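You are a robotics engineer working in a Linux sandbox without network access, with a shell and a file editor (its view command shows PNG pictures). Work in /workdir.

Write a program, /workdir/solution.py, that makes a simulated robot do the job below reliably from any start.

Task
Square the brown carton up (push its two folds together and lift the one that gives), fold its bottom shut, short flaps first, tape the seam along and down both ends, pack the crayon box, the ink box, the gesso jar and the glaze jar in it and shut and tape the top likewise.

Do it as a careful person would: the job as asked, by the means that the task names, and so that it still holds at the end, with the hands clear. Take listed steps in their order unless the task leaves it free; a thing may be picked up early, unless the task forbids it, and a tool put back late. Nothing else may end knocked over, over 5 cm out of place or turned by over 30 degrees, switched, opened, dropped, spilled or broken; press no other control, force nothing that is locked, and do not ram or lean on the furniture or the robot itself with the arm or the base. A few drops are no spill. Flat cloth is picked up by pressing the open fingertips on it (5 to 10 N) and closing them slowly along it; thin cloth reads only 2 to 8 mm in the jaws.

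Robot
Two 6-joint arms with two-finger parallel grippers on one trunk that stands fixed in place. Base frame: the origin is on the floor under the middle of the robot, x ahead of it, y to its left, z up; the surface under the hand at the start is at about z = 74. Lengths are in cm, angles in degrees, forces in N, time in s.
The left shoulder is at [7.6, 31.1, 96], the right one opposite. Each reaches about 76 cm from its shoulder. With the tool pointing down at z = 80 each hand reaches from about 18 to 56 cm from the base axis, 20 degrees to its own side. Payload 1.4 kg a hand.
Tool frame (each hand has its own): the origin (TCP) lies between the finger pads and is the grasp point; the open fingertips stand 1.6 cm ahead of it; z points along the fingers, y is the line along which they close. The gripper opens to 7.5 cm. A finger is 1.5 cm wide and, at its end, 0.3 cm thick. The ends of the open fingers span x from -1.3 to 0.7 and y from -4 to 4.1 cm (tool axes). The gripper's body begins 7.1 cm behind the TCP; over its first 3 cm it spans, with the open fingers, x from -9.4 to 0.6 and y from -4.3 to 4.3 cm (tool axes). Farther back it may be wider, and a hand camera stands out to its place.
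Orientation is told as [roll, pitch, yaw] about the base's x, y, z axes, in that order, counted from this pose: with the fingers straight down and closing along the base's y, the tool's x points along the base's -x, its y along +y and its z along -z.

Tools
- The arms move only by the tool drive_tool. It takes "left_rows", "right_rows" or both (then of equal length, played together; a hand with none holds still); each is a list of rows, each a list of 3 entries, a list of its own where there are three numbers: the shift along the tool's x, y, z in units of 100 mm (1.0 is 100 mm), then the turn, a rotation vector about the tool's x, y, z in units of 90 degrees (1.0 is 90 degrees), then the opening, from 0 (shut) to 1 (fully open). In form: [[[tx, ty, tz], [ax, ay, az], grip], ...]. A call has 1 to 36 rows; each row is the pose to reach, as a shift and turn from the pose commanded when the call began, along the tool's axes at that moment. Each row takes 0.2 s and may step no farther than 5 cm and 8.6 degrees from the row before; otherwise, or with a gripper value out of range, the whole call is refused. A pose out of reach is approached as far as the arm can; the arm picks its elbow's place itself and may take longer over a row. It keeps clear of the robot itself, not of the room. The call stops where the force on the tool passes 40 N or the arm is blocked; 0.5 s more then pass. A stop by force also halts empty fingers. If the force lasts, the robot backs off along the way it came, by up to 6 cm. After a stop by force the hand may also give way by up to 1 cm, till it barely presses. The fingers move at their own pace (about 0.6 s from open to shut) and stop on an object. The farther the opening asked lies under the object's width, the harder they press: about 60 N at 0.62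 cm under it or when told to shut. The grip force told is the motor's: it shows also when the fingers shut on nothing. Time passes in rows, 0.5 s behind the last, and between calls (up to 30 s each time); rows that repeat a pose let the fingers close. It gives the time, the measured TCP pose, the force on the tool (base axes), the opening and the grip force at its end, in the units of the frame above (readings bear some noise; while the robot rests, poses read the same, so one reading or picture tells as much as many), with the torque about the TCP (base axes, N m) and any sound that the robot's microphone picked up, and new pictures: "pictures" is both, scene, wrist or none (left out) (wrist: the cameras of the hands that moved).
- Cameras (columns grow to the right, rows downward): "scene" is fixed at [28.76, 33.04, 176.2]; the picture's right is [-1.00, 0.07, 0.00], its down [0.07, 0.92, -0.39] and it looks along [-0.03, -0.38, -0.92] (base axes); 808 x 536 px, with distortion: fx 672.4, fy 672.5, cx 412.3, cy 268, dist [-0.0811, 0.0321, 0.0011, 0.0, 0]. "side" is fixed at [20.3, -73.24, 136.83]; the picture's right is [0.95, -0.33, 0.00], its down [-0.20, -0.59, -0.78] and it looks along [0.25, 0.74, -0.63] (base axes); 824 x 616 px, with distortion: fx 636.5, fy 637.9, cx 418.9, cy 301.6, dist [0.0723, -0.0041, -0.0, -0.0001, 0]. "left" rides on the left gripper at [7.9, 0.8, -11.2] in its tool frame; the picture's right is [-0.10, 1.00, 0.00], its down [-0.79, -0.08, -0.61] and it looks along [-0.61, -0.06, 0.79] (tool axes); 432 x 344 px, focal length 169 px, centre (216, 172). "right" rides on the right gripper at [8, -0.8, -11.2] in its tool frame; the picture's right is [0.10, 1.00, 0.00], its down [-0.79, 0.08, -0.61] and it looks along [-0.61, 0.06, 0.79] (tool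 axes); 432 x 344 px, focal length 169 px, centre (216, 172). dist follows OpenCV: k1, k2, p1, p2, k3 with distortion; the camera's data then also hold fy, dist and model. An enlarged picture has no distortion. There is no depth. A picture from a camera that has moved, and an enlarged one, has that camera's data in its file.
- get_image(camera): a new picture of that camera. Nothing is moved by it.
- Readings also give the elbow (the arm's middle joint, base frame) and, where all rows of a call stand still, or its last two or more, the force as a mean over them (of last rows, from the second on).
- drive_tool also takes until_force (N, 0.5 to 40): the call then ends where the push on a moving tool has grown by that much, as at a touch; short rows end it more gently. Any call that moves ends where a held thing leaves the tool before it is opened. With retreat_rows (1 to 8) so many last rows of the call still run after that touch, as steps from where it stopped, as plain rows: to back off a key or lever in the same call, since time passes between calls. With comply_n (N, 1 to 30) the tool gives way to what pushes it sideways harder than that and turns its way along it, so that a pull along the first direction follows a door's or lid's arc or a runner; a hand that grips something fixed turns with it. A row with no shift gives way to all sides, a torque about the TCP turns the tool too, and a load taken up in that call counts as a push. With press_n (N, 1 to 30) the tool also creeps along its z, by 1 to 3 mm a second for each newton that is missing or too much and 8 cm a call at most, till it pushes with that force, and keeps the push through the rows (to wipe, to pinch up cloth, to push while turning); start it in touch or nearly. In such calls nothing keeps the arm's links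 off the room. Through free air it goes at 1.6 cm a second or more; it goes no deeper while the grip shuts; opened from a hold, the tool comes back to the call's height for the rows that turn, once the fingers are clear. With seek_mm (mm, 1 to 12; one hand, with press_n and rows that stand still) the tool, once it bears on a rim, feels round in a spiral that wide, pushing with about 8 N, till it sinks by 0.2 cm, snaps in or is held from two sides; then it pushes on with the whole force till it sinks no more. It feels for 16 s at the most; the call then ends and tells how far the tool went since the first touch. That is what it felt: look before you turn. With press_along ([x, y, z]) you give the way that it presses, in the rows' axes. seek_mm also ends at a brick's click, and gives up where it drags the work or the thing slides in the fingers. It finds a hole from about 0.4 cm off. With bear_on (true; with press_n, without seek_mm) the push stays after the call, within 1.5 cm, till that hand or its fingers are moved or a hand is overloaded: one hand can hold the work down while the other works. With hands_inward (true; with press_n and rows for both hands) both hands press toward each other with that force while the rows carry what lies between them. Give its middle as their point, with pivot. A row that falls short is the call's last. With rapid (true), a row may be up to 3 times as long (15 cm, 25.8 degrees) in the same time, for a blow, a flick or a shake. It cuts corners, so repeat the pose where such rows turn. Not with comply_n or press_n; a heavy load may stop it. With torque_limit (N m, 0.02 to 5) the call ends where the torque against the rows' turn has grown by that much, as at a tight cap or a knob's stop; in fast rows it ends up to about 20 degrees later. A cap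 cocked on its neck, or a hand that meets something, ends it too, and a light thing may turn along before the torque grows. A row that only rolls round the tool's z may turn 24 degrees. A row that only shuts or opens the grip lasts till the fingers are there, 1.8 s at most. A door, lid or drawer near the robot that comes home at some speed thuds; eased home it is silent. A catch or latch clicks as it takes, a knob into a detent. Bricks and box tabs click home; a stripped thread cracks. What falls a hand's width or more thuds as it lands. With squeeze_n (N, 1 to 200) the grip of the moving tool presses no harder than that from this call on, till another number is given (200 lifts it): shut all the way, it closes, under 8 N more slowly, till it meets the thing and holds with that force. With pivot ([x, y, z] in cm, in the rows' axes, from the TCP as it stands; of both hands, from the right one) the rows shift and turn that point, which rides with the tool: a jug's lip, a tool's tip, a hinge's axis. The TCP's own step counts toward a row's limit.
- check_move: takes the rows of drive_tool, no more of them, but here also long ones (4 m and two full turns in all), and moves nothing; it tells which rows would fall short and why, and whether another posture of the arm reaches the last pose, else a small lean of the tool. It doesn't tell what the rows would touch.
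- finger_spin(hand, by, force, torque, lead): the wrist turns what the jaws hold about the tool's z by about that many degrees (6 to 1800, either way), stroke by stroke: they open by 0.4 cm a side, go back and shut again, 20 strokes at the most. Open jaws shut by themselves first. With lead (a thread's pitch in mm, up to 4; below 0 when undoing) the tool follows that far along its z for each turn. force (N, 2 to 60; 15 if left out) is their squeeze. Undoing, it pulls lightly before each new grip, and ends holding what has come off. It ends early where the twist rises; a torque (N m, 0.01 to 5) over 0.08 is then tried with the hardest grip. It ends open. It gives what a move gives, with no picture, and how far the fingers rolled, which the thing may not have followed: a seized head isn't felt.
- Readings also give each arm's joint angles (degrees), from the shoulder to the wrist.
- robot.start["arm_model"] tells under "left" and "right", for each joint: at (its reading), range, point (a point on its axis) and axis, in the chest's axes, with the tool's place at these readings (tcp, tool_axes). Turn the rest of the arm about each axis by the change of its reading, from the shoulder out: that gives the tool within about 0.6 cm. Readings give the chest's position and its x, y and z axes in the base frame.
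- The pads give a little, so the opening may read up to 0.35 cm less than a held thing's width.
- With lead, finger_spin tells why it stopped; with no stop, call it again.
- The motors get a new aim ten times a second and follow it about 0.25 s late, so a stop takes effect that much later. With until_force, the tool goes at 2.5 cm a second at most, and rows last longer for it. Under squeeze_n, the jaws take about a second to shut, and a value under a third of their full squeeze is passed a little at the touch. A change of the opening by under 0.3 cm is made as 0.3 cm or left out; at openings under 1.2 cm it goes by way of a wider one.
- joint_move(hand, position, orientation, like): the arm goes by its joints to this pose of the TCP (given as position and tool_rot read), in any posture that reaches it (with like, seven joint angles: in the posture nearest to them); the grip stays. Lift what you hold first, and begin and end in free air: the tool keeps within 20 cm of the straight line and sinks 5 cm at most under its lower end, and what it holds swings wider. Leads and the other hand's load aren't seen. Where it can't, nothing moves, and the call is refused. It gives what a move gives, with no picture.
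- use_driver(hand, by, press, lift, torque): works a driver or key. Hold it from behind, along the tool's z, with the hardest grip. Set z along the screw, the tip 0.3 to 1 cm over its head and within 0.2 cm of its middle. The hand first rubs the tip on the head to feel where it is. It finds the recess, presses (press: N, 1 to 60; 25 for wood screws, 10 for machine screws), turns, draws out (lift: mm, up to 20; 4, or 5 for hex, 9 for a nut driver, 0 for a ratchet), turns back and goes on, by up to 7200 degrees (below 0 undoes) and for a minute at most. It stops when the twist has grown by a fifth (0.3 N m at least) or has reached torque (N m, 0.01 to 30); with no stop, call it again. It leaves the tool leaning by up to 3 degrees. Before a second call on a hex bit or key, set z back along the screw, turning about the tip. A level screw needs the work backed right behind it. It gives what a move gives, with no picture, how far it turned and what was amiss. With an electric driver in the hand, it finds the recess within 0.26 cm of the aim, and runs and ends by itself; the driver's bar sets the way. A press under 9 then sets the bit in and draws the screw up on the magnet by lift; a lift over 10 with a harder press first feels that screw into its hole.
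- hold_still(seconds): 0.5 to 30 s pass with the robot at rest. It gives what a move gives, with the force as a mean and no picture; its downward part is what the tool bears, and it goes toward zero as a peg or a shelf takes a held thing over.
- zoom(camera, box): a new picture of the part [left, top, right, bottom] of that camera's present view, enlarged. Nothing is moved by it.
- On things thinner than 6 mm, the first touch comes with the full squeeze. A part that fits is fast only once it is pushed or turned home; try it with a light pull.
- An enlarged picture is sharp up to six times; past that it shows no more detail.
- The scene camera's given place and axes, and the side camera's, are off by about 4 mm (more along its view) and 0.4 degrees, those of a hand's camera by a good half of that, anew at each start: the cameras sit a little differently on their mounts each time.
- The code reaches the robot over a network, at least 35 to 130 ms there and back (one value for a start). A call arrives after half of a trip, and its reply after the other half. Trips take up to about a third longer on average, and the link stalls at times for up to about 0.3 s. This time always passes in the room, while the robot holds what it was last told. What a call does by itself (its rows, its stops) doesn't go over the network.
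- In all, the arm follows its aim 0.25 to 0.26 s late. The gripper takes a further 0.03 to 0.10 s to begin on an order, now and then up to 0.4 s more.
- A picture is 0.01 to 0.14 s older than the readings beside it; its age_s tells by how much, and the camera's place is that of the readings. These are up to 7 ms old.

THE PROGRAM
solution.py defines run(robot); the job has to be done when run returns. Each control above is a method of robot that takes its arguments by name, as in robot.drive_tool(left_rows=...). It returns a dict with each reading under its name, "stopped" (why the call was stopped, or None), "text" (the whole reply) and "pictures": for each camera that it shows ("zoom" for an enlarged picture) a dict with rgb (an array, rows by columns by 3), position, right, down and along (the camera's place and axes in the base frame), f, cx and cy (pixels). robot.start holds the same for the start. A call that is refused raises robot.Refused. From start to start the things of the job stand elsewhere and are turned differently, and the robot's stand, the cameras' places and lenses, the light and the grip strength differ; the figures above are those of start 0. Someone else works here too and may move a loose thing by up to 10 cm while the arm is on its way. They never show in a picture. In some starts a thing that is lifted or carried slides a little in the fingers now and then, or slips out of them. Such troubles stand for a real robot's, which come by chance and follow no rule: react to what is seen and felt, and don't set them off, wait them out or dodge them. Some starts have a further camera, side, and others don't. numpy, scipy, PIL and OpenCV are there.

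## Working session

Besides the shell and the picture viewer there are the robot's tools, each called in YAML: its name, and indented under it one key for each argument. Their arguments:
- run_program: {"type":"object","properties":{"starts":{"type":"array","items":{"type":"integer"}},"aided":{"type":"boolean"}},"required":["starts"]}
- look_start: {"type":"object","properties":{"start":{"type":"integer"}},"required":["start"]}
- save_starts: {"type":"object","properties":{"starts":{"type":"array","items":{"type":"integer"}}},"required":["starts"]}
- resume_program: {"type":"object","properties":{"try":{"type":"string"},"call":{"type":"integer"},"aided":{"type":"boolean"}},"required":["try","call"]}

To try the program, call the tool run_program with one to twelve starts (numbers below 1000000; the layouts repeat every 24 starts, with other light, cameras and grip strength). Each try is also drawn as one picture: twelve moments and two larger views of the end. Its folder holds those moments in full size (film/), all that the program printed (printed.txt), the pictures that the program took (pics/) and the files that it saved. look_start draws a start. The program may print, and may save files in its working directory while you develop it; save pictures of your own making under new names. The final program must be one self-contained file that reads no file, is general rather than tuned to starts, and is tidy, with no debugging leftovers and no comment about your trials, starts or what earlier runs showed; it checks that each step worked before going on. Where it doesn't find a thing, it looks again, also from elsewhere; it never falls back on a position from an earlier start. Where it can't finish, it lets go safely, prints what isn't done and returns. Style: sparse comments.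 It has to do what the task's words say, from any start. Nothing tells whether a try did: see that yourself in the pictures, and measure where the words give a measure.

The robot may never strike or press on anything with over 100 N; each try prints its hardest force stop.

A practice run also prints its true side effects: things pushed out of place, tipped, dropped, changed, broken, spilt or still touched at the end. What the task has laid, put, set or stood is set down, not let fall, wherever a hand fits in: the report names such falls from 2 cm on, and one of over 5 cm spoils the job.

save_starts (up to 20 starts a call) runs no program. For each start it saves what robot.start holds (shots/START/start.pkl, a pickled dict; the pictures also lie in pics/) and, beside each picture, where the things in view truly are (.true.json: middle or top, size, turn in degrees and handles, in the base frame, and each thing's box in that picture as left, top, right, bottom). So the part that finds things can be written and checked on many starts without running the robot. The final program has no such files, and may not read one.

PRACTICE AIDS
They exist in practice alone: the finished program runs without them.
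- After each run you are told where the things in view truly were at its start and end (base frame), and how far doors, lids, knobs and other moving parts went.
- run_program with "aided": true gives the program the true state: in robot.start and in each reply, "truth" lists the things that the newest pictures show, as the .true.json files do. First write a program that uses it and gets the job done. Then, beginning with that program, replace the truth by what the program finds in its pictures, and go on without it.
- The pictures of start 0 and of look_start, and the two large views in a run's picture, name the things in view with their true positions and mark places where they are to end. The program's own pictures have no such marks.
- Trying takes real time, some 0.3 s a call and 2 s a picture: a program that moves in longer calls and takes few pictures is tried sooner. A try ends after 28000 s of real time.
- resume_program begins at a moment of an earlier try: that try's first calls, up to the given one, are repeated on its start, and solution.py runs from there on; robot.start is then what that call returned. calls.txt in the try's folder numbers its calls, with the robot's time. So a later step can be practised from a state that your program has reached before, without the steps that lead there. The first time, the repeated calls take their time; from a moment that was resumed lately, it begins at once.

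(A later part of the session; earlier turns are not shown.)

```bash
cd /workdir; cat src/d_calibrate.py src/e_things.py src/f_bench.py
```

```text
# ---------------------------------------------------------------- calibration

# Varied postures from which the hand cameras see the table.
POSTURES = {
    'left': [(30, 11, 105, 45, 108, 15), (36, 4, 101, 42, 96, -29), (5, -9, 109, 66, 56, -72), (15, 14, 88, 45, 58, -93),
             (17, 17, 113, 34, 64, -88), (-7, -7, 147, 24, 37, -106), (73, 22, 83, 48, 117, -78), (69, 8, 86, 67, 101, -106),
             (18, 24, 76, 59, 52, 42), (1, 24, 68, 62, 57, 66), (45, 30, 94, 30, 77, 73)],
    'right': [(8, 18, 113, 59, 118, 16), (-34, 4, 136, 6, 65, 33), (-18, 12, 125, -4, 83, 11), (-47, -17, 114, 72, 44, -13),
              (0, -25, 137, 23, 86, 55), (15, 7, 78, 70, 112, 106), (37, 51, 51, 69, 124, 93), (7, 13, 123, -5, 95, 104),
              (30, 44, 54, 65, 84, -36), (35, 38, 82, 45, 83, -80), (-12, 0, 96, 56, 49, -81)]}
# Expected errors: joint offsets, camera mount and stand of each arm, then the scene camera.
ARM_SPREAD = [1.5, 1.5, 1.5, 3, 3, 4] + [0.15] * 6 + [0.6, 0.6, 0.3, 0.3, 0.3, 0.01]
SPREAD = np.array(ARM_SPREAD * 2 + [0.3, 0.3, 0.5, 0.25, 0.25, 0.25])
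OWN_FINGERS = np.array([(0.5, 0.41), (0.61, 0.62), (0.72, 0.7), (0.72, 0.84), (0.65, 1), (0.35, 1), (0.29, 0.84), (0.29, 0.68), (0.39, 0.62)])


def features(view, on_hand):
    mask = np.full(view.rgb.shape[:2], 255, np.uint8)
    if on_hand:
        cv2.fillPoly(mask, [(OWN_FINGERS * view.size).astype(np.int32)], 0)
    keys, marks = cv2.SIFT_create(contrastThreshold=0.02).detectAndCompute(cv2.cvtColor(view.rgb, cv2.COLOR_RGB2GRAY), mask)
    if len(keys) < 2:
        return np.zeros((2, 3)), np.zeros((2, 128)), np.zeros(2)
    sizes = np.degrees([key.size / view.K[0, 0] for key in keys])
    return view.rays(np.array([key.pt for key in keys]) - 0.25), np.sqrt(marks / marks.sum(1, keepdims=True)), sizes


def matches(shots):
    """For each feature seen twice: both pictures, both rays and the noise to expect."""
    found, pairs = [features(view, camera in SIGN) for camera, view in shots], []
    for i, j in product(range(len(shots)), repeat=2):
        if j < i and norm(shots[i][1].eye - shots[j][1].eye) > 4:
            (rays_i, marks_i, sizes_i), (rays_j, marks_j, sizes_j) = found[i], found[j]
            likeness = marks_i @ marks_j.T
            best = likeness.argmax(1)
            second, first = np.sqrt(np.maximum(2 - 2 * np.partition(likeness, -2)[:, -2:], 0)).T
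            good = np.flatnonzero((first < 0.75 * second) & (likeness.argmax(0)[best] == np.arange(len(best))))
            if len(good) >= 6:
                pairs.append((np.full(len(good), i), np.full(len(good), j), rays_i[good], rays_j[best[good]],
                              0.06 + 0.02 * np.maximum(sizes_i[good], sizes_j[best[good]])))
    if not pairs:
        raise Trouble('the cameras have nothing in common to calibrate by')
    return [np.concatenate(column) for column in zip(*pairs)]


def miss(A, B, rays_a, rays_b):
    """By what angle each pair of rays fails to meet."""
    a, b = np.einsum('nij,nj->ni', A[:, :3, :3], rays_a), np.einsum('nij,nj->ni', B[:, :3, :3], rays_b)
    across = unit(B[:, :3, 3] - A[:, :3, 3])
    na, nb = np.cross(across, a), np.cross(across, b)
    return np.degrees((na * b).sum(1) / np.sqrt(norm(na) ** 2 + norm(nb) ** 2 + 1e-3))


def adjust(cameras, pairs):
    """The errors under which most rays meet, and how many do. `cameras` gives the pictures' poses for given errors."""
    x, step = np.zeros(len(SPREAD)), 1e-3
    C = cameras(x)
    near = abs(miss(C[pairs[0]], C[pairs[1]], pairs[2], pairs[3])) < 9
    i, j, rays_i, rays_j, noise = (column[near] for column in pairs)
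    nudges, rows = [nudge(d * step) for d in np.eye(6)], np.arange(len(i))
    for scale in np.repeat([2, 0.6, 0.2, 0.1], 4):
        C = cameras(x)
        error = miss(C[i], C[j], rays_i, rays_j)
        by_camera = np.zeros((len(i), len(C), 6))
        for k, N in enumerate(nudges):
            by_camera[rows, i, k] = miss((C @ N)[i], C[j], rays_i, rays_j) - error
            by_camera[rows, j, k] = miss(C[i], (C @ N)[j], rays_i, rays_j) - error
        changes = [np.linalg.inv(C) @ cameras(x + d * step) for d in np.eye(len(x))]
        by_error = np.array([np.column_stack([D[:, :3, 3], rotvec(D[:, :3, :3])]).ravel() for D in changes])
        J = by_camera.reshape(len(i), -1) @ by_error.T / step ** 2
        spread = np.maximum(noise, scale)
        weight = 0.3 / (spread * (1 + (error / spread) ** 2)) ** 2
        x = x - np.linalg.solve(J.T @ (J * weight[:, None]) + np.diag(SPREAD ** -2), J.T @ (weight * error) + x / SPREAD ** 2)
    C = cameras(x)
    return x, int((abs(miss(C[i], C[j], rays_i, rays_j)) < 2 * noise).sum())


def calibrate(rig, blocks):
    """Finds the errors of arms and cameras from features seen in several pictures. Returns the corrected views."""
    shots, readings = [], []
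    rig.grip = dict.fromkeys(SIGN, 0.0)
    for side in SIGN:
        rig.travel(side, PARK[side], blocks)
    for side in SIGN:
        for T in [rig.arm[side].place(np.array(q, float)) for q in POSTURES[side]]:
            rig.travel(side, T, blocks)
            shots.append((side, rig.view(side)))
            readings.append(rig.reading(side))
        rig.travel(side, PARK[side], blocks)
    shots += [('scene', rig.view('scene')), ('scene', rig.view('scene', np.array([52, -12, 76]), 36))]
    seen = [(side, rig.arm[side].ideal_joints(T)) for (side, _), T in zip(shots, readings)]
    seen = [(side, q + rig.arm[side].sag(q)) for side, q in seen]

    def cameras(x):
        for side, part in zip(SIGN, (x[:18], x[18:36])):
            rig.arm[side].calibrate(part)
        rig.scene_error = nudge(x[36:])
        hands = [rig.arm[side].place(q + rig.arm[side].offsets) @ rig.mount[side] @ rig.arm[side].mount for side, q in seen]
        return np.array(hands + [rig.camera_pose('scene')] * 2)

    x, agreeing = adjust(cameras, matches(shots))
    rig.aims.clear()
    if agreeing < 300:
        raise Trouble('arms and cameras could not be calibrated')
    return [View(view.picture, T, carried(T @ inv(view.T), view.robot) if camera in SIGN else view.robot)
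            for (camera, view), T in zip(shots, cameras(x))]




# ---------------------------------------------------------------- the things

class Thing:
    """Something that rests on the table. Its state `x` begins with x, y, yaw and the table's height.

    `width` is what the jaws read on it, `balls` cover it, and `weight` is a force with the point where it acts.
    """

    def __init__(self, name, solids, colour, top, spin, width=0.0, balls=None, weight=(1.0, ZERO), rest=np.eye(4)):
        self.name, self.solids, self.colour, self.top, self.spin = name, solids, colour, top, spin
        self.width, self.balls, self.weight, self.rest = width, balls, weight, rest
        self.length = max((np.ptp(solid.edges[:, 0]) for solid in solids), default=0)
        self.x = np.zeros(4)
        self.steps = [1, 1, spin, 0]

    def frame(self, x=None):
        x = self.x if x is None else x
        return level([x[0], x[1], x[3]], x[2])

    def parts(self, x=None):
        return [(solid, self.frame(x) @ self.rest) for solid in self.solids]

    def shape(self, x=None, screens=()):
        return Shape(self.parts(x), screens)

    def fit(self, views, reach, turn, screens=(), steps=None):
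        """The state near the known one that suits the pictures best, and how well it does."""
        build = lambda x: self.shape(x, screens)
        views = clearest(build(self.x), views, 5)
        x = sweep(build, self.x, views[:3], reach, turn if self.spin else 0, self.spin or 1)
        x = refine(build, x, views, steps or self.steps)
        edge, colour, sight = build(x).quality(views)
        return x, edge * (sight > 0.25) + 0.25 * min(colour, 0)


def box(name, size, colour):
    """The ways in which a box can rest: flat, and on its side."""
    ways = []
    for half in np.array([size, np.take(size, [0, 2, 1])]) / 2:
        balls = beads(half * [-0.6, 0, 1], half * [0.6, 0, 1], half[1:].max(), 3)
        ways.append(Thing(name, [slab(half * [-1, -1, 0], half * [1, 1, 2], colour, 0.5)], colour, 2 * half[2], 10, 2 * half[1], balls))
    return ways


def jar(name, colour):
    """The ways in which a jar can rest: upright, and on its side."""
    return [Thing(name, [drum((0, 0), 2.5, 0, 4, colour, 0.5)], colour, 4.0, 0, 5.0, np.array([(0, 0, 2, 2.7)])),
            Thing(name, [drum((0, 0), 2.5, -2, 2, None, 0.5)], colour, 5.0, 10, 4.0, np.array([(0, 0, 2.5, 2.7)]),
                  rest=pose(2.5 * EZ, rot(EX, 90)))]


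class Leaflet(Thing):
    def __init__(self):
        super().__init__('leaflet', [slab((0, -21, -0.3), (30.2, 21, 0), None, 1.5)], None, 26.2, 3)

    def frame(self, x=None):
        return super().frame(x) @ pose(R=rot(EY, -60))


# The tape gun as it lies, from under the middle of its roll; x runs from the handle toward the roller.
HANDLE, ROLLER, ROLLER_RADIUS = np.array([-12.6, -2.6, 2.8]), np.array([10.55, -6.0, 2.8]), 1.15


def tape_gun():
    solids = [slab(HANDLE - [6.4, 0.98, 1.55], HANDLE + [6.4, 0.98, 1.7], 'red', 0.7), drum((0, 0), 5.35, 0.4, 5.2, 'tape', 0.7),
              drum((0, 0), 3.77, 0.3, 5.3, 'red', 0.7), drum(ROLLER[:2], ROLLER_RADIUS, 0.35, 5.25, 'dark', 0.5)]
    balls = np.array([(x, -2.6, 2.8, 2.0) for x in (-17.4, -14.6, -11.6, -8.6, -5.6)]
                     + [(3 * cos(a), 3 * sin(a), 2.8, 2.9) for a in range(0, 360, 52)]
                     + [(*p, z, 1.5) for p in ((6.4, -4.1), (6.4, -1.6), (10.3, -5.6)) for z in (1.3, 4.2)] + [(9.4, -3.4, 1.1, 1.1)])
    return Thing('tape gun', solids, 'red', 5.3, 4, 2.0, balls, (4.8, np.array([-2.6, -1.1, 2.8])))


def goods():
    return [box('crayon box', (10.5, 5.0, 2.4), 'blue'), box('ink box', (9.5, 4.5, 3.6), 'red'),
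            jar('gesso jar', 'white'), jar('glaze jar', 'yellow')]


def ways_of(thing):
    return next(ways for ways in goods() if ways[0].name == thing.name)


LENGTH, WIDTH, HEIGHT, FLAP, BOARD = 22.0, 16.0, 10.1, 8.0, 0.35
FAR, RIGHT, NEAR, LEFT = range(4)
SHORT, LONG = (LEFT, RIGHT), (NEAR, FAR)
WALLS = {size: slab((0, -HEIGHT / 2, 0), (size, HEIGHT / 2, BOARD), 'card', 1.0) for size in (LENGTH, WIDTH)}
FLAPS = {size: slab((0.3, 0, 0), (size - 0.3, FLAP, BOARD), 'card', 1.0) for size in (LENGTH, WIDTH)}


class Carton(Thing):
    """Its state goes on with the corner's angle (90 is square) and how far each upper flap is folded in.

    While it lies on its side, the flaps that point away from the robot count as the upper ones.
    """

    def __init__(self):
        super().__init__('carton', [], 'card', 1.0, 3)
        self.x = np.array([0, 0, 0, 0, 2.0, 0, 0, 0, 0])
        self.lying, self.lower = True, np.zeros(4)
        self.steps = [1, 1, 3, 0, 4, 0, 0, 0, 0]

    def frame(self, x=None):
        """About its middle: y along it, z through it toward the upper flaps."""
        x = self.x if x is None else x
        if self.lying:
            return super().frame(x) @ pose((BOARD + WIDTH / 2 * sin(x[4])) * EZ, rot(EY, 90))
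        return super().frame(x) @ pose((HEIGHT / 2 + max(BOARD, FLAP * cos(self.lower[FAR]))) * EZ)

    def rim(self, spot=()):
        return self.frame(np.r_[spot, self.x[len(spot):]]) @ pose(HEIGHT / 2 * EZ)

    def parts(self, x=None):
        x = self.x if x is None else x
        across = np.array([-sin(x[4]), -cos(x[4]), 0]) * WIDTH
        T, start, parts = self.frame(x), (LENGTH * EY - across) / 2, []
        for side, size, up, down in zip((-LENGTH * EY, across, LENGTH * EY, -across), (LENGTH, WIDTH) * 2, x[5:], self.lower):
            wall = T @ pose(start, np.column_stack([unit(side), -EZ, np.cross(EZ, unit(side))]))
            hinge = HEIGHT / 2 - (BOARD if size == WIDTH else 0)
            parts += [(WALLS[size], wall), (FLAPS[size], wall @ pose([0, hinge, 0], rot(EX, -down))),
                      (FLAPS[size], wall @ pose([size, -hinge, 0], rot(EZ, 180) @ rot(EX, -up)))]
            start = start + side
        return parts

    def bent(self, flaps, angle):
        """Its shape with some upper flaps at another angle."""
        x = self.x.copy()
        x[[5 + flap for flap in flaps]] = angle
        return self.shape(x)

    def scan(self, views, flaps, angles):
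        """Sets these upper flaps to whichever of the angles suits the pictures best."""
        self.x[[5 + flap for flap in flaps]] = max(angles, key=lambda angle: self.bent(flaps, angle).explains(views))

    def tip_over(self):
        if self.lying:
            self.x[4:], self.lower = [180 - self.x[4], *self.lower], self.x[5:].copy()
        self.lying = not self.lying


# ---------------------------------------------------------------- the bench: what is where

UNSEEN = [Block(np.eye(4), [15, -100, 0], [150, 100, 80]), Block(pose([53, 0, 74], rot(EY, 30)), [0, -60, 0], [20, 25, 34])]
FOUND = 0.3


def best(options, merit, enough):
    """The first option that is good enough, else the best one, each with its merit before it."""
    found = (-np.inf, None)
    for option in options:
        found = max(found, (merit(option), option), key=lambda entry: entry[0])
        if found[0] >= enough:
            break
    return found


def choose(options, merit, enough, what):
    value, option = best(options, merit, enough)
    if value < -1:
        raise Trouble(f'there is no room or reach to {what}')
    return option


class Touched:
    """A shape that the fingertips may touch, and the rest of the arm not."""

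    def __init__(self, shape):
        self.gap = lambda balls: shape.gap(balls[balls[:, 3] > 1.05])


class Bench:
    def __init__(self, robot):
        self.rig = Rig(robot)
        self.carton, self.gun, self.leaflet, self.loose = Carton(), tape_gun(), Leaflet(), [ways[0] for ways in goods()]
        self.table, self.mat, self.front, self.right = 74.0, None, None, None

    def survey(self):
        views = calibrate(self.rig, UNSEEN)
        votes, grid = colour_plan(views, 'mat', self.table)
        cells = np.argwhere(ndimage.binary_opening(votes > 0.6))[:, ::-1].astype(np.int32)
        if len(cells) < 300:
            raise Trouble('the mat is not to be seen')
        self.mat = cv2.fillConvexPoly(np.zeros(votes.shape, np.uint8), cv2.convexHull(cells), 1) > 0
        self.front, self.right = grid[self.mat].min(0)
        things = [self.carton, self.gun, *self.loose]
        for thing in things:
            self.discover(thing, views)
        self.table = np.median([thing.fit(views, 0, 0, steps=[*thing.steps[:3], 1])[0][3] for thing in things[1:]]) + 0.05
        self.leaflet.x[:2] = self.front + 31, grid[self.mat][:, 1].mean()
        for thing in things + [self.leaflet]:
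            thing.x[3] = self.table
        self.leaflet.x, quality = self.leaflet.fit(views, 12, 15)
        if quality < FOUND:
            self.see(self.leaflet)

    def others(self, thing):
        return [other for other in [self.carton, self.gun, *self.loose] if other is not thing and other.x[3]]

    def fit(self, thing, views, reach, turn):
        """Like the thing's own fit, but minding what hides it and where the others are."""
        x, quality = thing.fit(views, reach, turn, self.carton.parts() if self.carton in self.others(thing) else [])
        return x, quality * all(norm(x[:2] - other.x[:2]) > 3 for other in self.others(thing) if other is not self.carton)

    def discover(self, thing, views):
        """Seeks a thing all over the table, by its colour first."""
        middle = np.array([self.front + 16, -15, self.table])
        for attempt in range(3):
            votes, grid = colour_plan(views, thing.colour, self.table + thing.top)
            for other in self.others(thing):
                votes[(norm(grid[:, :, None] - other.shape().faces[::2, :2]) < 2).any(2)] = 0
            votes = ndimage.uniform_filter(votes * (0.4 + self.mat), (24, 30) if thing is self.carton else 5)
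            fits = []
            for _ in range(4):
                thing.x[:4] = *grid.reshape(-1, 2)[votes.argmax()], 0, self.table
                votes[norm(grid - thing.x[:2]) < 7] = 0
                fits.append(self.fit(thing, views, *((7, 60) if thing is self.carton else (3.5, 180))))
                thing.x, quality = max(fits, key=lambda entry: entry[1])
                if quality > 1.5 * FOUND:
                    break
            if quality > FOUND:
                return
            views = views + self.look_round(middle + [0, 25 * (-1) ** attempt, 0], 45, 30 * attempt)
        raise Trouble(f'the {thing.name} is not to be seen')

    def blocks(self, carton=True):
        """What a travelling hand keeps clear of: the table with all that is low, the leaflet and the carton."""
        if not self.leaflet.x[3]:
            return UNSEEN
        K = self.carton.frame()
        outline = at(inv(K), self.carton.shape().edges)
        blocks = [Block(np.eye(4), [self.front - 3, -100, 0], [150, 100, self.table + 5]), self.board()]
        return blocks + [Block(K, outline.min(0), outline.max(0))] * carton

    def board(self):
        return Block(self.leaflet.frame(), [0, -21, -25], [30.2, 21, 0])

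    def neighbours(self, *others):
        """What a working hand keeps clear of."""
        return [self.board()] + [thing.shape() for thing in [self.gun, self.carton, *self.loose] if thing not in others]

    def merit(self, side, poses, blocks, grip=0.0, other=None, load=None):
        """The least room, in cm, that these poses leave to the blocks and to the joints' ends."""
        arm = self.rig.arm[side]
        return min(min(arm.margin(q) / 3 - 1, self.rig.clearance(side, q, blocks, other, grip, load)) for q in map(arm.joints, poses))

    def travel(self, side, T):
        self.rig.travel(side, T, self.blocks())

    def watch(self, side, target, home, slants=(45, 35, 55, 25), glance=0):
        """Takes a hand to where its camera sees the target from about the bearing `home`, by `glance` to its left."""
        rig, blocks, other = self.rig, self.blocks(), self.rig.balls(OTHER[side]) + [0, 0, 0, 5]
        options = [tool(target + far * rot(EZ, way) @ rot(EY, slant)[:, 2], way + 180 - glance, slant - 14, point=rig.mount[side][:3, 3])
                   for way in home + np.array([0, 20, -20, 45, -45, 75, -75]) for slant in slants for far in (40, 34, 46, 28)]
        room, T = best(options, lambda T: self.merit(side, [T], blocks, rig.grip[side], other), 3)
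        self.travel(side, T if room > 0 else PARK[side])

    def look(self, target, radius):
        """Pictures from each camera that has the target before it."""
        rig, views = self.rig, []
        for camera, lens in rig.lens.items():
            view = lens.at(rig.camera_pose(camera))
            if (abs(view.pixels(target) / view.size - 0.5) < 0.5).all() and (camera == 'scene' or norm(view.eye - target) < 60):
                views.append(rig.view(camera, target, radius))
        return views or [rig.view('scene')]

    def look_round(self, target, radius, swerve=0):
        for side in SIGN:
            if self.rig.load[side] is None and norm(self.rig.arm[side].base - target) < 78:
                self.watch(side, target, bearing(self.rig.arm[side].base - target) - SIGN[side] * (20 - swerve))
        return self.look(target, radius)

    def see(self, thing, reach=11, views=None):
        """Finds a thing near where it was, if need be from elsewhere. Returns the pictures that showed it."""
        middle = thing.shape().middle
        radius = reach + norm(thing.shape().edges - middle).max() * 0.8
        views = views or self.look(middle, radius)
        for looks, swerve in enumerate((0, 40, -30, None)):
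            x, quality = self.fit(thing, views, reach, 60 if looks else 20)
            if quality > FOUND - 0.025 * looks * (thing is self.carton):
                thing.x = x
                return views
            if swerve is not None:
                views = self.look_round(middle, radius + 10, swerve)
        if not thing.colour:
            raise Trouble(f'the {thing.name} is not to be seen')
        self.discover(thing, views + [self.rig.view('scene')])
        return views

    def park(self, *sides):
        for side in sides:
            self.travel(side, PARK[side])

    def hover(self, thing, poses):
        """Takes hands to their poses(), which depend on where the thing is, until it is seen to have stayed there."""
        for _ in range(4):
            before, aims = thing.frame(), poses()
            for side, T in aims.items():
                self.travel(side, T)
            self.see(thing)
            shift, turn = apart(before, thing.frame())
            if shift < 2 and turn < 10:
                for side, T in poses().items():
                    if np.max(np.array(apart(self.rig.aim(side), T)) / [2, 10]) > 1:
                        self.travel(side, T)
                return
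        raise Trouble(f'the {thing.name} does not stay in its place')

    def inspect(self, flaps=(), corner=False):
        """Looks the carton over, with the hands out of the way, and measures the angles named."""
        carton = self.carton
        views = self.look_round(carton.shape().middle, 28)
        if corner:
            fits = []
            for carton.x[4] in (90, 70, 45, 20, 2):
                fits.append(carton.fit(views, 12, 21))
            carton.x = max(fits, key=lambda entry: entry[1])[0]
        carton.x = carton.fit(views, 9, 21)[0]
        for flap in flaps:
            carton.scan(views, [flap], np.arange(-18, 95, 4))
        self.see(carton, 2, views)
        return views

    def spots(self, depth, wish=(41, -12), yaws=(0,)):
        """Places (x, y, yaw) near the wish that leave the squared carton room, the best first. `depth` is its size from front to back."""
        others = np.vstack([thing.shape().edges for thing in [self.gun, self.leaflet, *self.loose]])
        others = others[others[:, 2] < self.table + 5.5]

        def worth(p):
            beyond = abs(at(inv(level([*p[:2], 0], p[2])), others)[:, :2]) - np.array([depth, LENGTH + 1]) / 2
            room = (norm(np.maximum(beyond, 0)) + np.minimum(beyond.max(1), 0)).min()
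            return 4 * min(room, 2) + 0.6 * min(room, 4.5) + 1.5 * min(p[0] - 7.5 - self.front, 0) - 0.4 * norm(p[:2] - wish)

        places = sorted(np.array(list(product(np.arange(35.0, 54), np.arange(-28.0, -4, 1.5), yaws))), key=worth, reverse=True)
        return [p for p in places[:100 * len(yaws)] if worth(p) > worth(places[0]) - 5]

    def ranked(self, room, wish, yaws):
        """Those places, led by the ones that have enough room(spot) for a step."""
        return sorted(self.spots(WIDTH + 1, wish, yaws), key=lambda spot: max(1 - room(spot), 0))

    def withdraw(self):
        """Opens the jaws a little and backs empty hands away from what they may touch."""
        rig = self.rig
        for side in SIGN:
            T = rig.tcp(side)
            if rig.load[side] is None and rig.clearance(side, rig.arm[side].joints(T), self.blocks()) < 1:
                rig.jaws(side, min(1.0, max(rig.grip[side], rig.width(side) / SPAN + 0.15)))
                options = [moved(T, 3 * unit(rise * EZ - T[:3, 2])) for rise in (0.3, 1, 0)]
                rig.glide({side: T}, {side: max(options, key=lambda T: self.merit(side, [T], []))}, cm=1.5)
```

```bash
cd /workdir; cat src/g_fold.py src/h_hold.py
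```

```text
# ---------------------------------------------------------------- squaring, turning and folding

# The corner of the shut fingertips that leads when a hand leans outward.
LEAD = {side: np.array([0.6, -0.3 * sign, 1.6]) for side, sign in SIGN.items()}
TIP_CORNER = 0.28
# Card springs back less the longer it has been held bent.
CREASE = 8.0
# Where the carton is best placed for each kind of work, and at what yaws.
FOLDING, TAPING, PACKING = ((44, -18), (0, 8)), ((41, -16), (45, 50, 40, 35)), ((39, -21), (10, 15, 20))
note = lambda *a: None


class Folder(Bench):
    fold_trim, taped = 0.3, False

    def push(self, side, T, force, point):
        return self.rig.arm[side].pushing(T, (force, point))

    def square(self):
        """Squeezes the two folds together, follows the right one up and bends it well past square."""
        rig, carton = self.rig, self.carton
        first, error = (2.0 if carton.x[4] < 7 else carton.x[4]), dict.fromkeys(SIGN, 0.0)
        left_fold = lambda: level(np.r_[carton.x[:2], self.table], carton.x[2]) @ pose((LENGTH + WIDTH * cos(first)) / 2 * EY)

        def fold(side, corner):
            if side == 'left':
                return np.array([0, np.interp(corner, [10, 90], [0, 0.3]), np.interp(corner, [70, 105], [0.42, 0.55])])
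            wall = WIDTH - np.interp(corner, [20, 60], [0, 0.4])
            return np.array([0, -LENGTH - wall * cos(corner), BOARD + wall * sin(corner) + self.fold_trim])

        def finger(side, W, corner, out, up, stance):
            along, lean, pitch = stance
            lean += np.interp(corner, [70, 105], [0, 42 - lean]) * (side == 'left')
            p = fold(side, corner) + [along, SIGN[side] * out, up + error[side]]
            return W @ pose(p, rot(EX, -SIGN[side] * lean)) @ tool(ZERO, pitch=pitch, point=LEAD[side])

        def choose_stance():
            blocks, places = self.neighbours(carton), ((first, 1, 0), (first, 1, 8), (75, 0, 0))
            room = lambda stance: min(self.merit(side, [finger(side, left_fold(), *place, stance) for place in places], blocks) for side in SIGN)
            return choose([(along, lean, pitch) for lean in (28, 22) for pitch in (23, 35) for along in (0, -2, 2, -4, 4)],
                          room, 0.3, 'take the folds')

        def squeezing(W, corner, most=16.0):
            diagonal = fold('left', corner) - fold('right', corner)
            moment = min(12 + corner, 70)
            force = min(most, moment * norm(diagonal) / (LENGTH * WIDTH * sin(corner))) * unit(diagonal)
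            if corner > 100:
                way = unit(unit(diagonal) + np.interp(corner, [100, 125], [0, 1]) * (np.array([0, 0.3, -1]) - unit(diagonal)))
                force = way * moment / WIDTH / (way @ [0, sin(corner), cos(corner)])
            forces = {'left': -force[1] * EY, 'right': force}
            return {side: self.push(side, finger(side, W, corner, 0, 0, stance), W[:3, :3] @ forces[side], LEAD[side]) for side in SIGN}

        def tip(side):
            return at(inv(W) @ rig.tcp(side), LEAD[side]) - error[side] * EZ

        rig.grip = dict.fromkeys(SIGN, 0.0)
        self.hover(carton, lambda: {side: finger(side, left_fold(), first, 1, 8, choose_stance()) for side in SIGN})
        W, stance = left_fold(), choose_stance()
        beside = lambda out, up: {side: finger(side, W, first, out, up, stance) for side in SIGN}
        rig.glide(beside(1, 3), beside(1, 0.8), cm=1.5)
        low = [side for side in SIGN if fold(side, first)[2] < 2]
        for depth in (0.3, 0.1):
            sunk = {side: finger(side, W, first, 1, TIP_CORNER - depth - fold(side, first)[2], stance) for side in low}
            rig.glide({side: self.push(side, sunk[side], -3 * EZ, LEAD[side]) for side in low}, cm=0.4, rest=1)
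            error.update({side: error[side] + tip(side)[2] - TIP_CORNER for side in low})
            note('touch', error, rig.now['left_contact_force'], rig.now['right_contact_force'])
        rig.glide(beside(1, 0.5))
        trims = rig.settle(beside(0.6, 0), LEAD)
        note('settled', tip('left'), tip('right'), trims)
        rig.glide({side: moved(T, trims[side]) for side, T in beside(-0.8, 0).items()}, cm=0.3, rest=1)
        note('touching', tip('left'), tip('right'))
        W = W @ pose(EY * np.mean([tip(side)[1] - fold(side, first)[1] for side in SIGN]))
        half = max(first, 45)
        corners = [first] + [a for a in (3, 4, 5, 6, 7, 8.5, 10, 13, 16, 20, 24, 28, 32, 36, 40, 45) if a > first]
        opening = [squeezing(W, first, 4)] + [squeezing(W, a, min(16, 9 + a)) for a in corners]
        rig.glide(*opening, cm=0.7, rest=1)
        slack = norm(tip('left') - tip('right')) - norm(fold('left', half) - fold('right', half))
        note('slack', slack)
        if not -4.5 < slack < 1.4:
            rig.glide(*(opening[::-2] if slack > 0 else []), beside(1.5, 0.5), cm=1)
            self.fold_trim += 0.2 if slack > 0 else -0.25
            raise Trouble('the carton did not give' if slack > 0 else 'a fingertip slipped off its fold')
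        x, y, _ = self.spots(2 * FLAP + HEIGHT)[0]
        goal = level([x, min(y + LENGTH / 2, W[1, 3] - 5 * (first < 45)), self.table])
        carton.x[:5] = x, goal[1, 3] - LENGTH / 2, 0, self.table, 90
        rig.glide(*[squeezing(moved(blend(W, goal, s), 0.6 * EZ), half) for s in np.linspace(0, 1, 8)], cm=1, deg=3)
        rig.glide(*[squeezing(goal, a) for a in np.linspace(half, 105, 24)], cm=1, rest=1)
        rig.glide(*[{'left': finger('left', goal, 105, out, up, stance)} for out, up in ((0.5, 0.3), (5, 5), (10, 9))], cm=1.5)
        rig.glide(*[{'right': squeezing(goal, a)['right']} for a in np.linspace(105, 135, 14)], cm=1)
        rig.wait(CREASE)
        back = [blend(finger('right', goal, a, 0, 0, stance), squeezing(goal, a)['right'], (a - 85) / 75) for a in np.linspace(135, 85, 16)]
        rig.glide(*[{'right': T} for T in back + [finger('right', goal, 75, 2, 2, stance)]], cm=1.2)

    def turn(self, goals, tipping):
        """Takes the carton between two fingertips to one of the goals (x, y, yaw), if told so tipping it away from the robot."""
        rig, carton = self.rig, self.carton
        outline = at(inv(carton.frame()), carton.shape().edges)
        balance = (cos(carton.x[5:]).mean() - cos(carton.lower).mean()) * 1.25 * EZ
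        hold = balance if not tipping else balance - 4.2 * carton.frame()[:3, :3].T @ rot(EZ, carton.x[2]) @ EX
        squeeze, blocks = 7, self.neighbours(carton)

        def hand(side, goal, stance, s, out, lift, force=0.0):
            (pitch, last_pitch), lean, swing = stance
            x, y, yaw = carton.x[:3] + s * (goal - carton.x[:3])
            R = rot(EZ, yaw) @ rot(EY, 90 * s * tipping) @ rot(EZ, -carton.x[2]) @ carton.frame()[:3, :3]
            K, sign = pose([x, y, self.table - (outline @ R[2]).min() + lift], R), SIGN[side]
            # Set a little askew, the fingertips keep an untaped carton from folding flat again.
            p = hold + sign * np.array([0.5 * (not self.taped), LENGTH / 2 + BOARD + out, 0])
            T = tool(at(K, p), yaw * (1 - swing), pitch + s * (last_pitch - pitch), -sign * lean, sign * 12, LEAD[side])
            return self.push(side, T, -sign * force * R[:, 1], LEAD[side])

        def stance(side, goal):
            pitches = [(62, -5), (62, 5), (55, 5), (70, 15), (62, 20), (62, 30)] if tipping else [(30, 30), (45, 45), (15, 15), (45, 20), (20, 45)]
            places = [(0, 4, 4), (0, 3, 0), (1, 3, 0)] + [(s, 0, 0.7, squeeze) for s in np.linspace(0, 1, 5)]
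            room = lambda stance: self.merit(side, [hand(side, goal, stance, *place) for place in places], blocks)
            return best(product(pitches, (40, 33, 48), (0, 0.4)), room, 0.7)

        rig.grip = dict.fromkeys(SIGN, 0.0)
        goal = choose(goals[:24:2], lambda goal: min(stance(side, goal)[0] for side in SIGN), 0.7, 'take the carton')
        self.hover(carton, lambda: {side: hand(side, goal, stance(side, goal)[1], 0, 4, 4) for side in SIGN})
        stances = {side: stance(side, goal)[1] for side in SIGN}
        note('stances', goal, *stances.values())
        hands = lambda *where: {side: hand(side, goal, stances[side], *where) for side in SIGN}
        rig.glide(hands(0, 2.5, 0), cm=1.5)
        rig.glide(hands(0, 0, 0), hands(0, 0, 0, squeeze), cm=0.6, rest=1)
        if abs(norm(np.subtract(*[at(rig.tcp(side), LEAD[side]) for side in SIGN])) - LENGTH) > 2.2:
            raise Trouble('the fingertips missed the carton')
        way = [hands(s, 0, min(0.7, 7 * s) * tipping, squeeze) for s in np.linspace(0, 1, 17)[1:]]
        end = [hands(1, 0, -0.2, squeeze), hands(1, 0, 0), hands(1, 3, 0)]
        carton.x[:3] = goal
        if tipping:
            carton.tip_over()
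        rig.glide(*way, cm=1.2, deg=4)
        rig.glide(*end[:2], cm=0.5)
        rig.glide(*end[2:], cm=1)

    def make_room(self, room, place, least):
        """Moves the carton if it has too little room(spot) where it stands."""
        here = room(self.carton.x[:3])
        spots = self.ranked(room, *place) if here < least else []
        if spots and room(spots[0]) > here + 0.5:
            note('make room', here, spots[0], room(spots[0]))
            self.turn(spots, False)

    def fold_short_flaps(self):
        """Bends both short flaps in at once, so that the carton stays put, and far enough for them to stay there."""
        rig, carton = self.rig, self.carton
        self.make_room(self.folding_room(self.neighbours(carton)), FOLDING, 0.2)
        first, last, rest = min(carton.x[5 + flap] for flap in SHORT), 122, 70

        def finger(side, stance, angle, off=0.0, up=0.0, force=0.0):
            sign, rim = SIGN[side], carton.rim()
            pitch, lean, across = stance
            lean += np.interp(angle, [-40, 0, 120], [30, 15, 0])
            along, normal = np.array([0, -sign * sin(angle), cos(angle)]), np.array([0, sign * cos(angle), sin(angle)])
            point = TIP + 0.6 * max(sin(angle), 0) * EX
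            p = [across, sign * LENGTH / 2, up - BOARD] + 6.3 * along + (BOARD + off) * normal
            return self.push(side, rim @ tool(p, 0, pitch, -sign * lean, point=point), -force * rim[:3, :3] @ normal, point)

        def stance(side):
            blocks = self.neighbours(carton)
            shapes = {a: blocks + [Touched(carton.bent(SHORT, a))] for a in np.linspace(0, last, 4)}
            room = lambda stance: min(self.merit(side, [finger(side, stance, first, 4), finger(side, stance, rest - 20, 0, 6)], blocks),
                                      *(self.merit(side, [finger(side, stance, a)], shapes[a]) for a in shapes))
            return choose(product((30, 22, 38, 46), (17, 25, 33), (1, 2.5, -0.5)), room, 0.4, 'bend the short flaps')

        rig.grip = dict.fromkeys(SIGN, 0.0)
        self.hover(carton, lambda: {side: finger(side, stance(side), first, 4) for side in SIGN})
        stances = {side: stance(side) for side in SIGN}
        note('stances', *stances.values())
        fingers = lambda *where: {side: finger(side, stances[side], *where) for side in SIGN}
        sweep = [fingers(a, 0, 0, min(0.04 * (a - first), 3)) for a in np.arange(last, first, -8)[::-1]]
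        rig.glide(fingers(first, 4), *sweep, cm=1.2)
        rig.wait(CREASE)
        rig.glide(*[fingers(a) for a in np.linspace(last, rest - 20, 5)[1:]], fingers(rest - 20, 0, 6), cm=1.5)
        carton.x[[5 + flap for flap in SHORT]] = rest

    def flap_pinch(self, rim, flap, tilt, angle, out=0.0):
        """The left hand round the left end of a long flap."""
        sign = 1 if flap == FAR else -1
        F = rim @ pose([sign * (WIDTH - BOARD) / 2, 0, 0], rot(EY, -sign * angle))
        return F @ pose([0, 9 + out, 5.5], rot(EX, tilt) @ axes(-EY, -EZ)) @ pose(-TIP)

    def flap_tilt(self, rim, flap, blocks, first=0.0):
        """The room that the best tilt of that hand leaves, and the tilt."""
        places = (first, 6), (first, 0), (42, 6), (60, 0), (78, 0)
        room = lambda tilt: self.merit('left', [self.flap_pinch(rim, flap, tilt, *place) for place in places], blocks, 0.5)
        return best((20, 24, 28) if flap == FAR else (10, 20, 28, 35), room, 1)

    def folding_room(self, blocks):
        return lambda spot: min(self.flap_tilt(self.carton.rim(spot), flap, blocks)[0] for flap in LONG)

    def fold_long_flap(self, flap, pick_goal=None):
        """Bends a long flap in over the short ones; if told so, then draws the carton by it to pick_goal(tilt)."""
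        rig, carton = self.rig, self.carton
        self.make_room(self.folding_room(self.neighbours(carton)), FOLDING, -0.2)
        first, tilt = carton.x[5 + flap], lambda: self.flap_tilt(carton.rim(), flap, self.neighbours(carton), first)[1]
        pinch = lambda angle, out=0.0: {'left': self.flap_pinch(carton.rim(), flap, chosen, angle, out)}
        holder = lambda back: {'right': carton.rim() @ tool([2.3, 0, -1.2], 0, 28, point=TIP + [0.6, 0, back])}
        holding = max(carton.x[5 + FAR], carton.x[5 + NEAR]) < 25
        rig.grip = {'left': 0.5, 'right': 1.0}
        self.hover(carton, lambda: {'left': self.flap_pinch(carton.rim(), flap, tilt(), first, 6), **(holder(11.5) if holding else {})})
        chosen = tilt()
        goal = pick_goal(chosen) if pick_goal else None
        note('tilt', chosen, goal)
        rig.glide(pinch(first), cm=1.5)
        if not 0.05 < rig.jaws('left', 0.0, squeeze_n=40) < 0.9:
            raise Trouble('the fingers missed the flap')
        if holding:
            rig.glide(holder(6), cm=2)
            rig.glide(holder(0), cm=0.7)
            rig.glide(*map(pinch, np.linspace(first, 47, 8)), cm=0.7)
            rig.glide(holder(13), cm=2)
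        rig.glide(*map(pinch, np.linspace(47 if holding else first, 78, 8)), cm=0.7)
        rig.wait(CREASE)
        rig.glide(*map(pinch, np.linspace(78, 42, 6)), cm=0.8)
        carton.x[5 + flap] = 42
        if goal is not None:
            stations, start = [], carton.x[:3].copy()
            for s in np.linspace(0, 1, 9):
                carton.x[:3] = start + s * (goal - start)
                stations.append(pinch(42))
            rig.glide(*stations, cm=1.2, deg=3, rest=1)
        rig.jaws('left', 0.3)
        rig.glide(pinch(42, 6), cm=1.5)


# ---------------------------------------------------------------- picking up and setting down

def backed(T):
    """The pose from which a grip is approached."""
    return moved(T, 4 * EZ - 4 * T[:3, 2])


class Handler(Folder):
    def __init__(self, robot):
        super().__init__(robot)
        self.held = {}

    def opening(self, thing):
        return min(1.0, (thing.width + 3.2) / SPAN)

    def grip_room(self, side, thing, grip, blocks, x=None):
        T = thing.frame(x) @ grip
        above = carried(T, PALM)[:, 2] - PALM[:, 3] - self.table
        return min(above.min(), self.merit(side, [T, backed(T), moved(T, 8 * EZ)], blocks, self.opening(thing), load=PALM[:0]))

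    def hold(self, side, thing, grip):
        self.held[side] = thing, grip
        self.rig.load[side] = carried(inv(grip), thing.balls)
        self.rig.weight[side] = thing.weight[0] * EZ, at(inv(grip), thing.weight[1])

    def unload(self, side):
        self.held.pop(side, None)
        self.rig.load[side], self.rig.weight[side] = None, (ZERO, ZERO)

    def holds(self, side):
        return side in self.held and self.rig.width(side) > self.held[side][0].width - 1.2

    def check_hold(self, side):
        if not self.holds(side):
            raise Trouble(f'the {self.held[side][0].name} slipped out of the fingers')

    def grasp(self, side, thing, pick_grip):
        """Shuts the jaws on a thing; pick_grip() gives the hand's pose in its frame, for where it is now."""
        rig = self.rig
        self.park(OTHER[side])
        rig.grip[side] = self.opening(thing)
        self.hover(thing, lambda: {side: backed(thing.frame() @ pick_grip())})
        grip = pick_grip()
        T = thing.frame() @ grip
        rig.glide({side: backed(T)}, {side: moved(T, 2.5 * EZ)}, cm=1.5, rest=1)
        rig.settle({side: T}, {side: TIP}, 0.15)
        if not -0.7 < rig.jaws(side, 0.0, squeeze_n=200 if thing is self.gun else 45) - thing.width < 0.9:
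            raise Trouble(f'the fingers missed the {thing.name}')
        self.hold(side, thing, grip)
        return grip

    def lift(self, side):
        T = self.rig.aim(side)
        self.rig.glide({side: moved(T, 2 * EZ)}, cm=0.4, deg=2, rest=1)
        self.check_hold(side)
        self.rig.glide({side: moved(T, 8 * EZ)}, cm=1.5)
        self.check_hold(side)

    def let_go(self, side, opening):
        self.unload(side)
        self.rig.glide({side: self.rig.tcp(side)}, rest=1)
        self.rig.jaws(side, opening)

    def set_down(self, side, x=None):
        """Sets what the hand holds on the table, by default where it came from."""
        rig, (thing, grip) = self.rig, self.held[side]
        T = thing.frame(x) @ grip
        self.travel(side, moved(T, 8 * EZ))
        rig.glide({side: moved(T, 2 * EZ)}, cm=1.5)
        self.check_hold(side)
        rig.glide({side: moved(T, -0.3 * EZ)}, cm=0.4, rest=1)
        self.let_go(side, self.opening(thing))
        thing.x = thing.x if x is None else x.copy()
        rig.glide({side: moved(T, 3 * EZ)}, {side: backed(T)}, cm=1.5)

    def recover(self):
        """Frees both hands, backs them away from what they may touch, and finds what has slipped from them."""
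        fallen = [self.held[side][0] for side in self.held if not self.holds(side)]
        for side, (thing, grip) in list(self.held.items()):
            if thing in fallen:
                thing.x[:2] = (self.rig.stop[side] @ inv(grip))[:2, 3]
                self.unload(side)
        self.withdraw()
        for side in list(self.held):
            self.set_down(side)
        for thing in fallen:
            self.find_fallen(thing)

    def find_fallen(self, thing):
        self.rig.wait(2)
        if thing is self.gun:
            return self.see(thing)
        for swerve in (0, 40, -30):
            views = self.look_round(np.r_[thing.x[:2], self.table], 30, swerve)
            self.carton.x = self.carton.fit(views, 4, 9)[0]
            ways = ways_of(thing)
            self.loose.remove(thing)
            for way in ways:
                way.x = thing.x.copy()
                way.x, way.quality = self.fit(way, views, 14, 90)
            found = max(ways, key=lambda way: way.quality)
            note('fallen', [(way.x, way.quality) for way in ways])
            self.loose.insert(0, found if found.quality > 1.5 * FOUND else thing)
            if found.quality > 1.5 * FOUND:
                return
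            if self.inside(thing):
                return self.loose.remove(thing)
        self.see(thing)

    def inside(self, thing):
        """Whether the thing is seen in the carton: at rest on its floor, or else by its colour."""
        floor = Thing.frame(self.carton)
        self.park('left')
        self.watch('right', floor[:3, 3], bearing(self.rig.arm['right'].base - floor[:3, 3]), (3, 10))
        view, walls = self.rig.view('right', floor[:3, 3], 16), self.carton.parts()
        for way in ways_of(thing):
            way.x = self.carton.x[:4] + [0, 0, 90, 0.5]
            edge, colour, _ = way.shape(way.fit([view], 9, 90, walls)[0], walls).quality([view])
            note('inside', thing.name, edge, colour)
            if edge > 1.5 * FOUND and colour > -0.5:
                return True
        X, Y = np.mgrid[-7.5:8:0.5, -10.5:11:0.5]
        return (view.sample(view.colour(thing.colour), at(floor, np.dstack([X, Y, np.full(X.shape, 3.5)]))) > 0).sum() / 4 > 12
```

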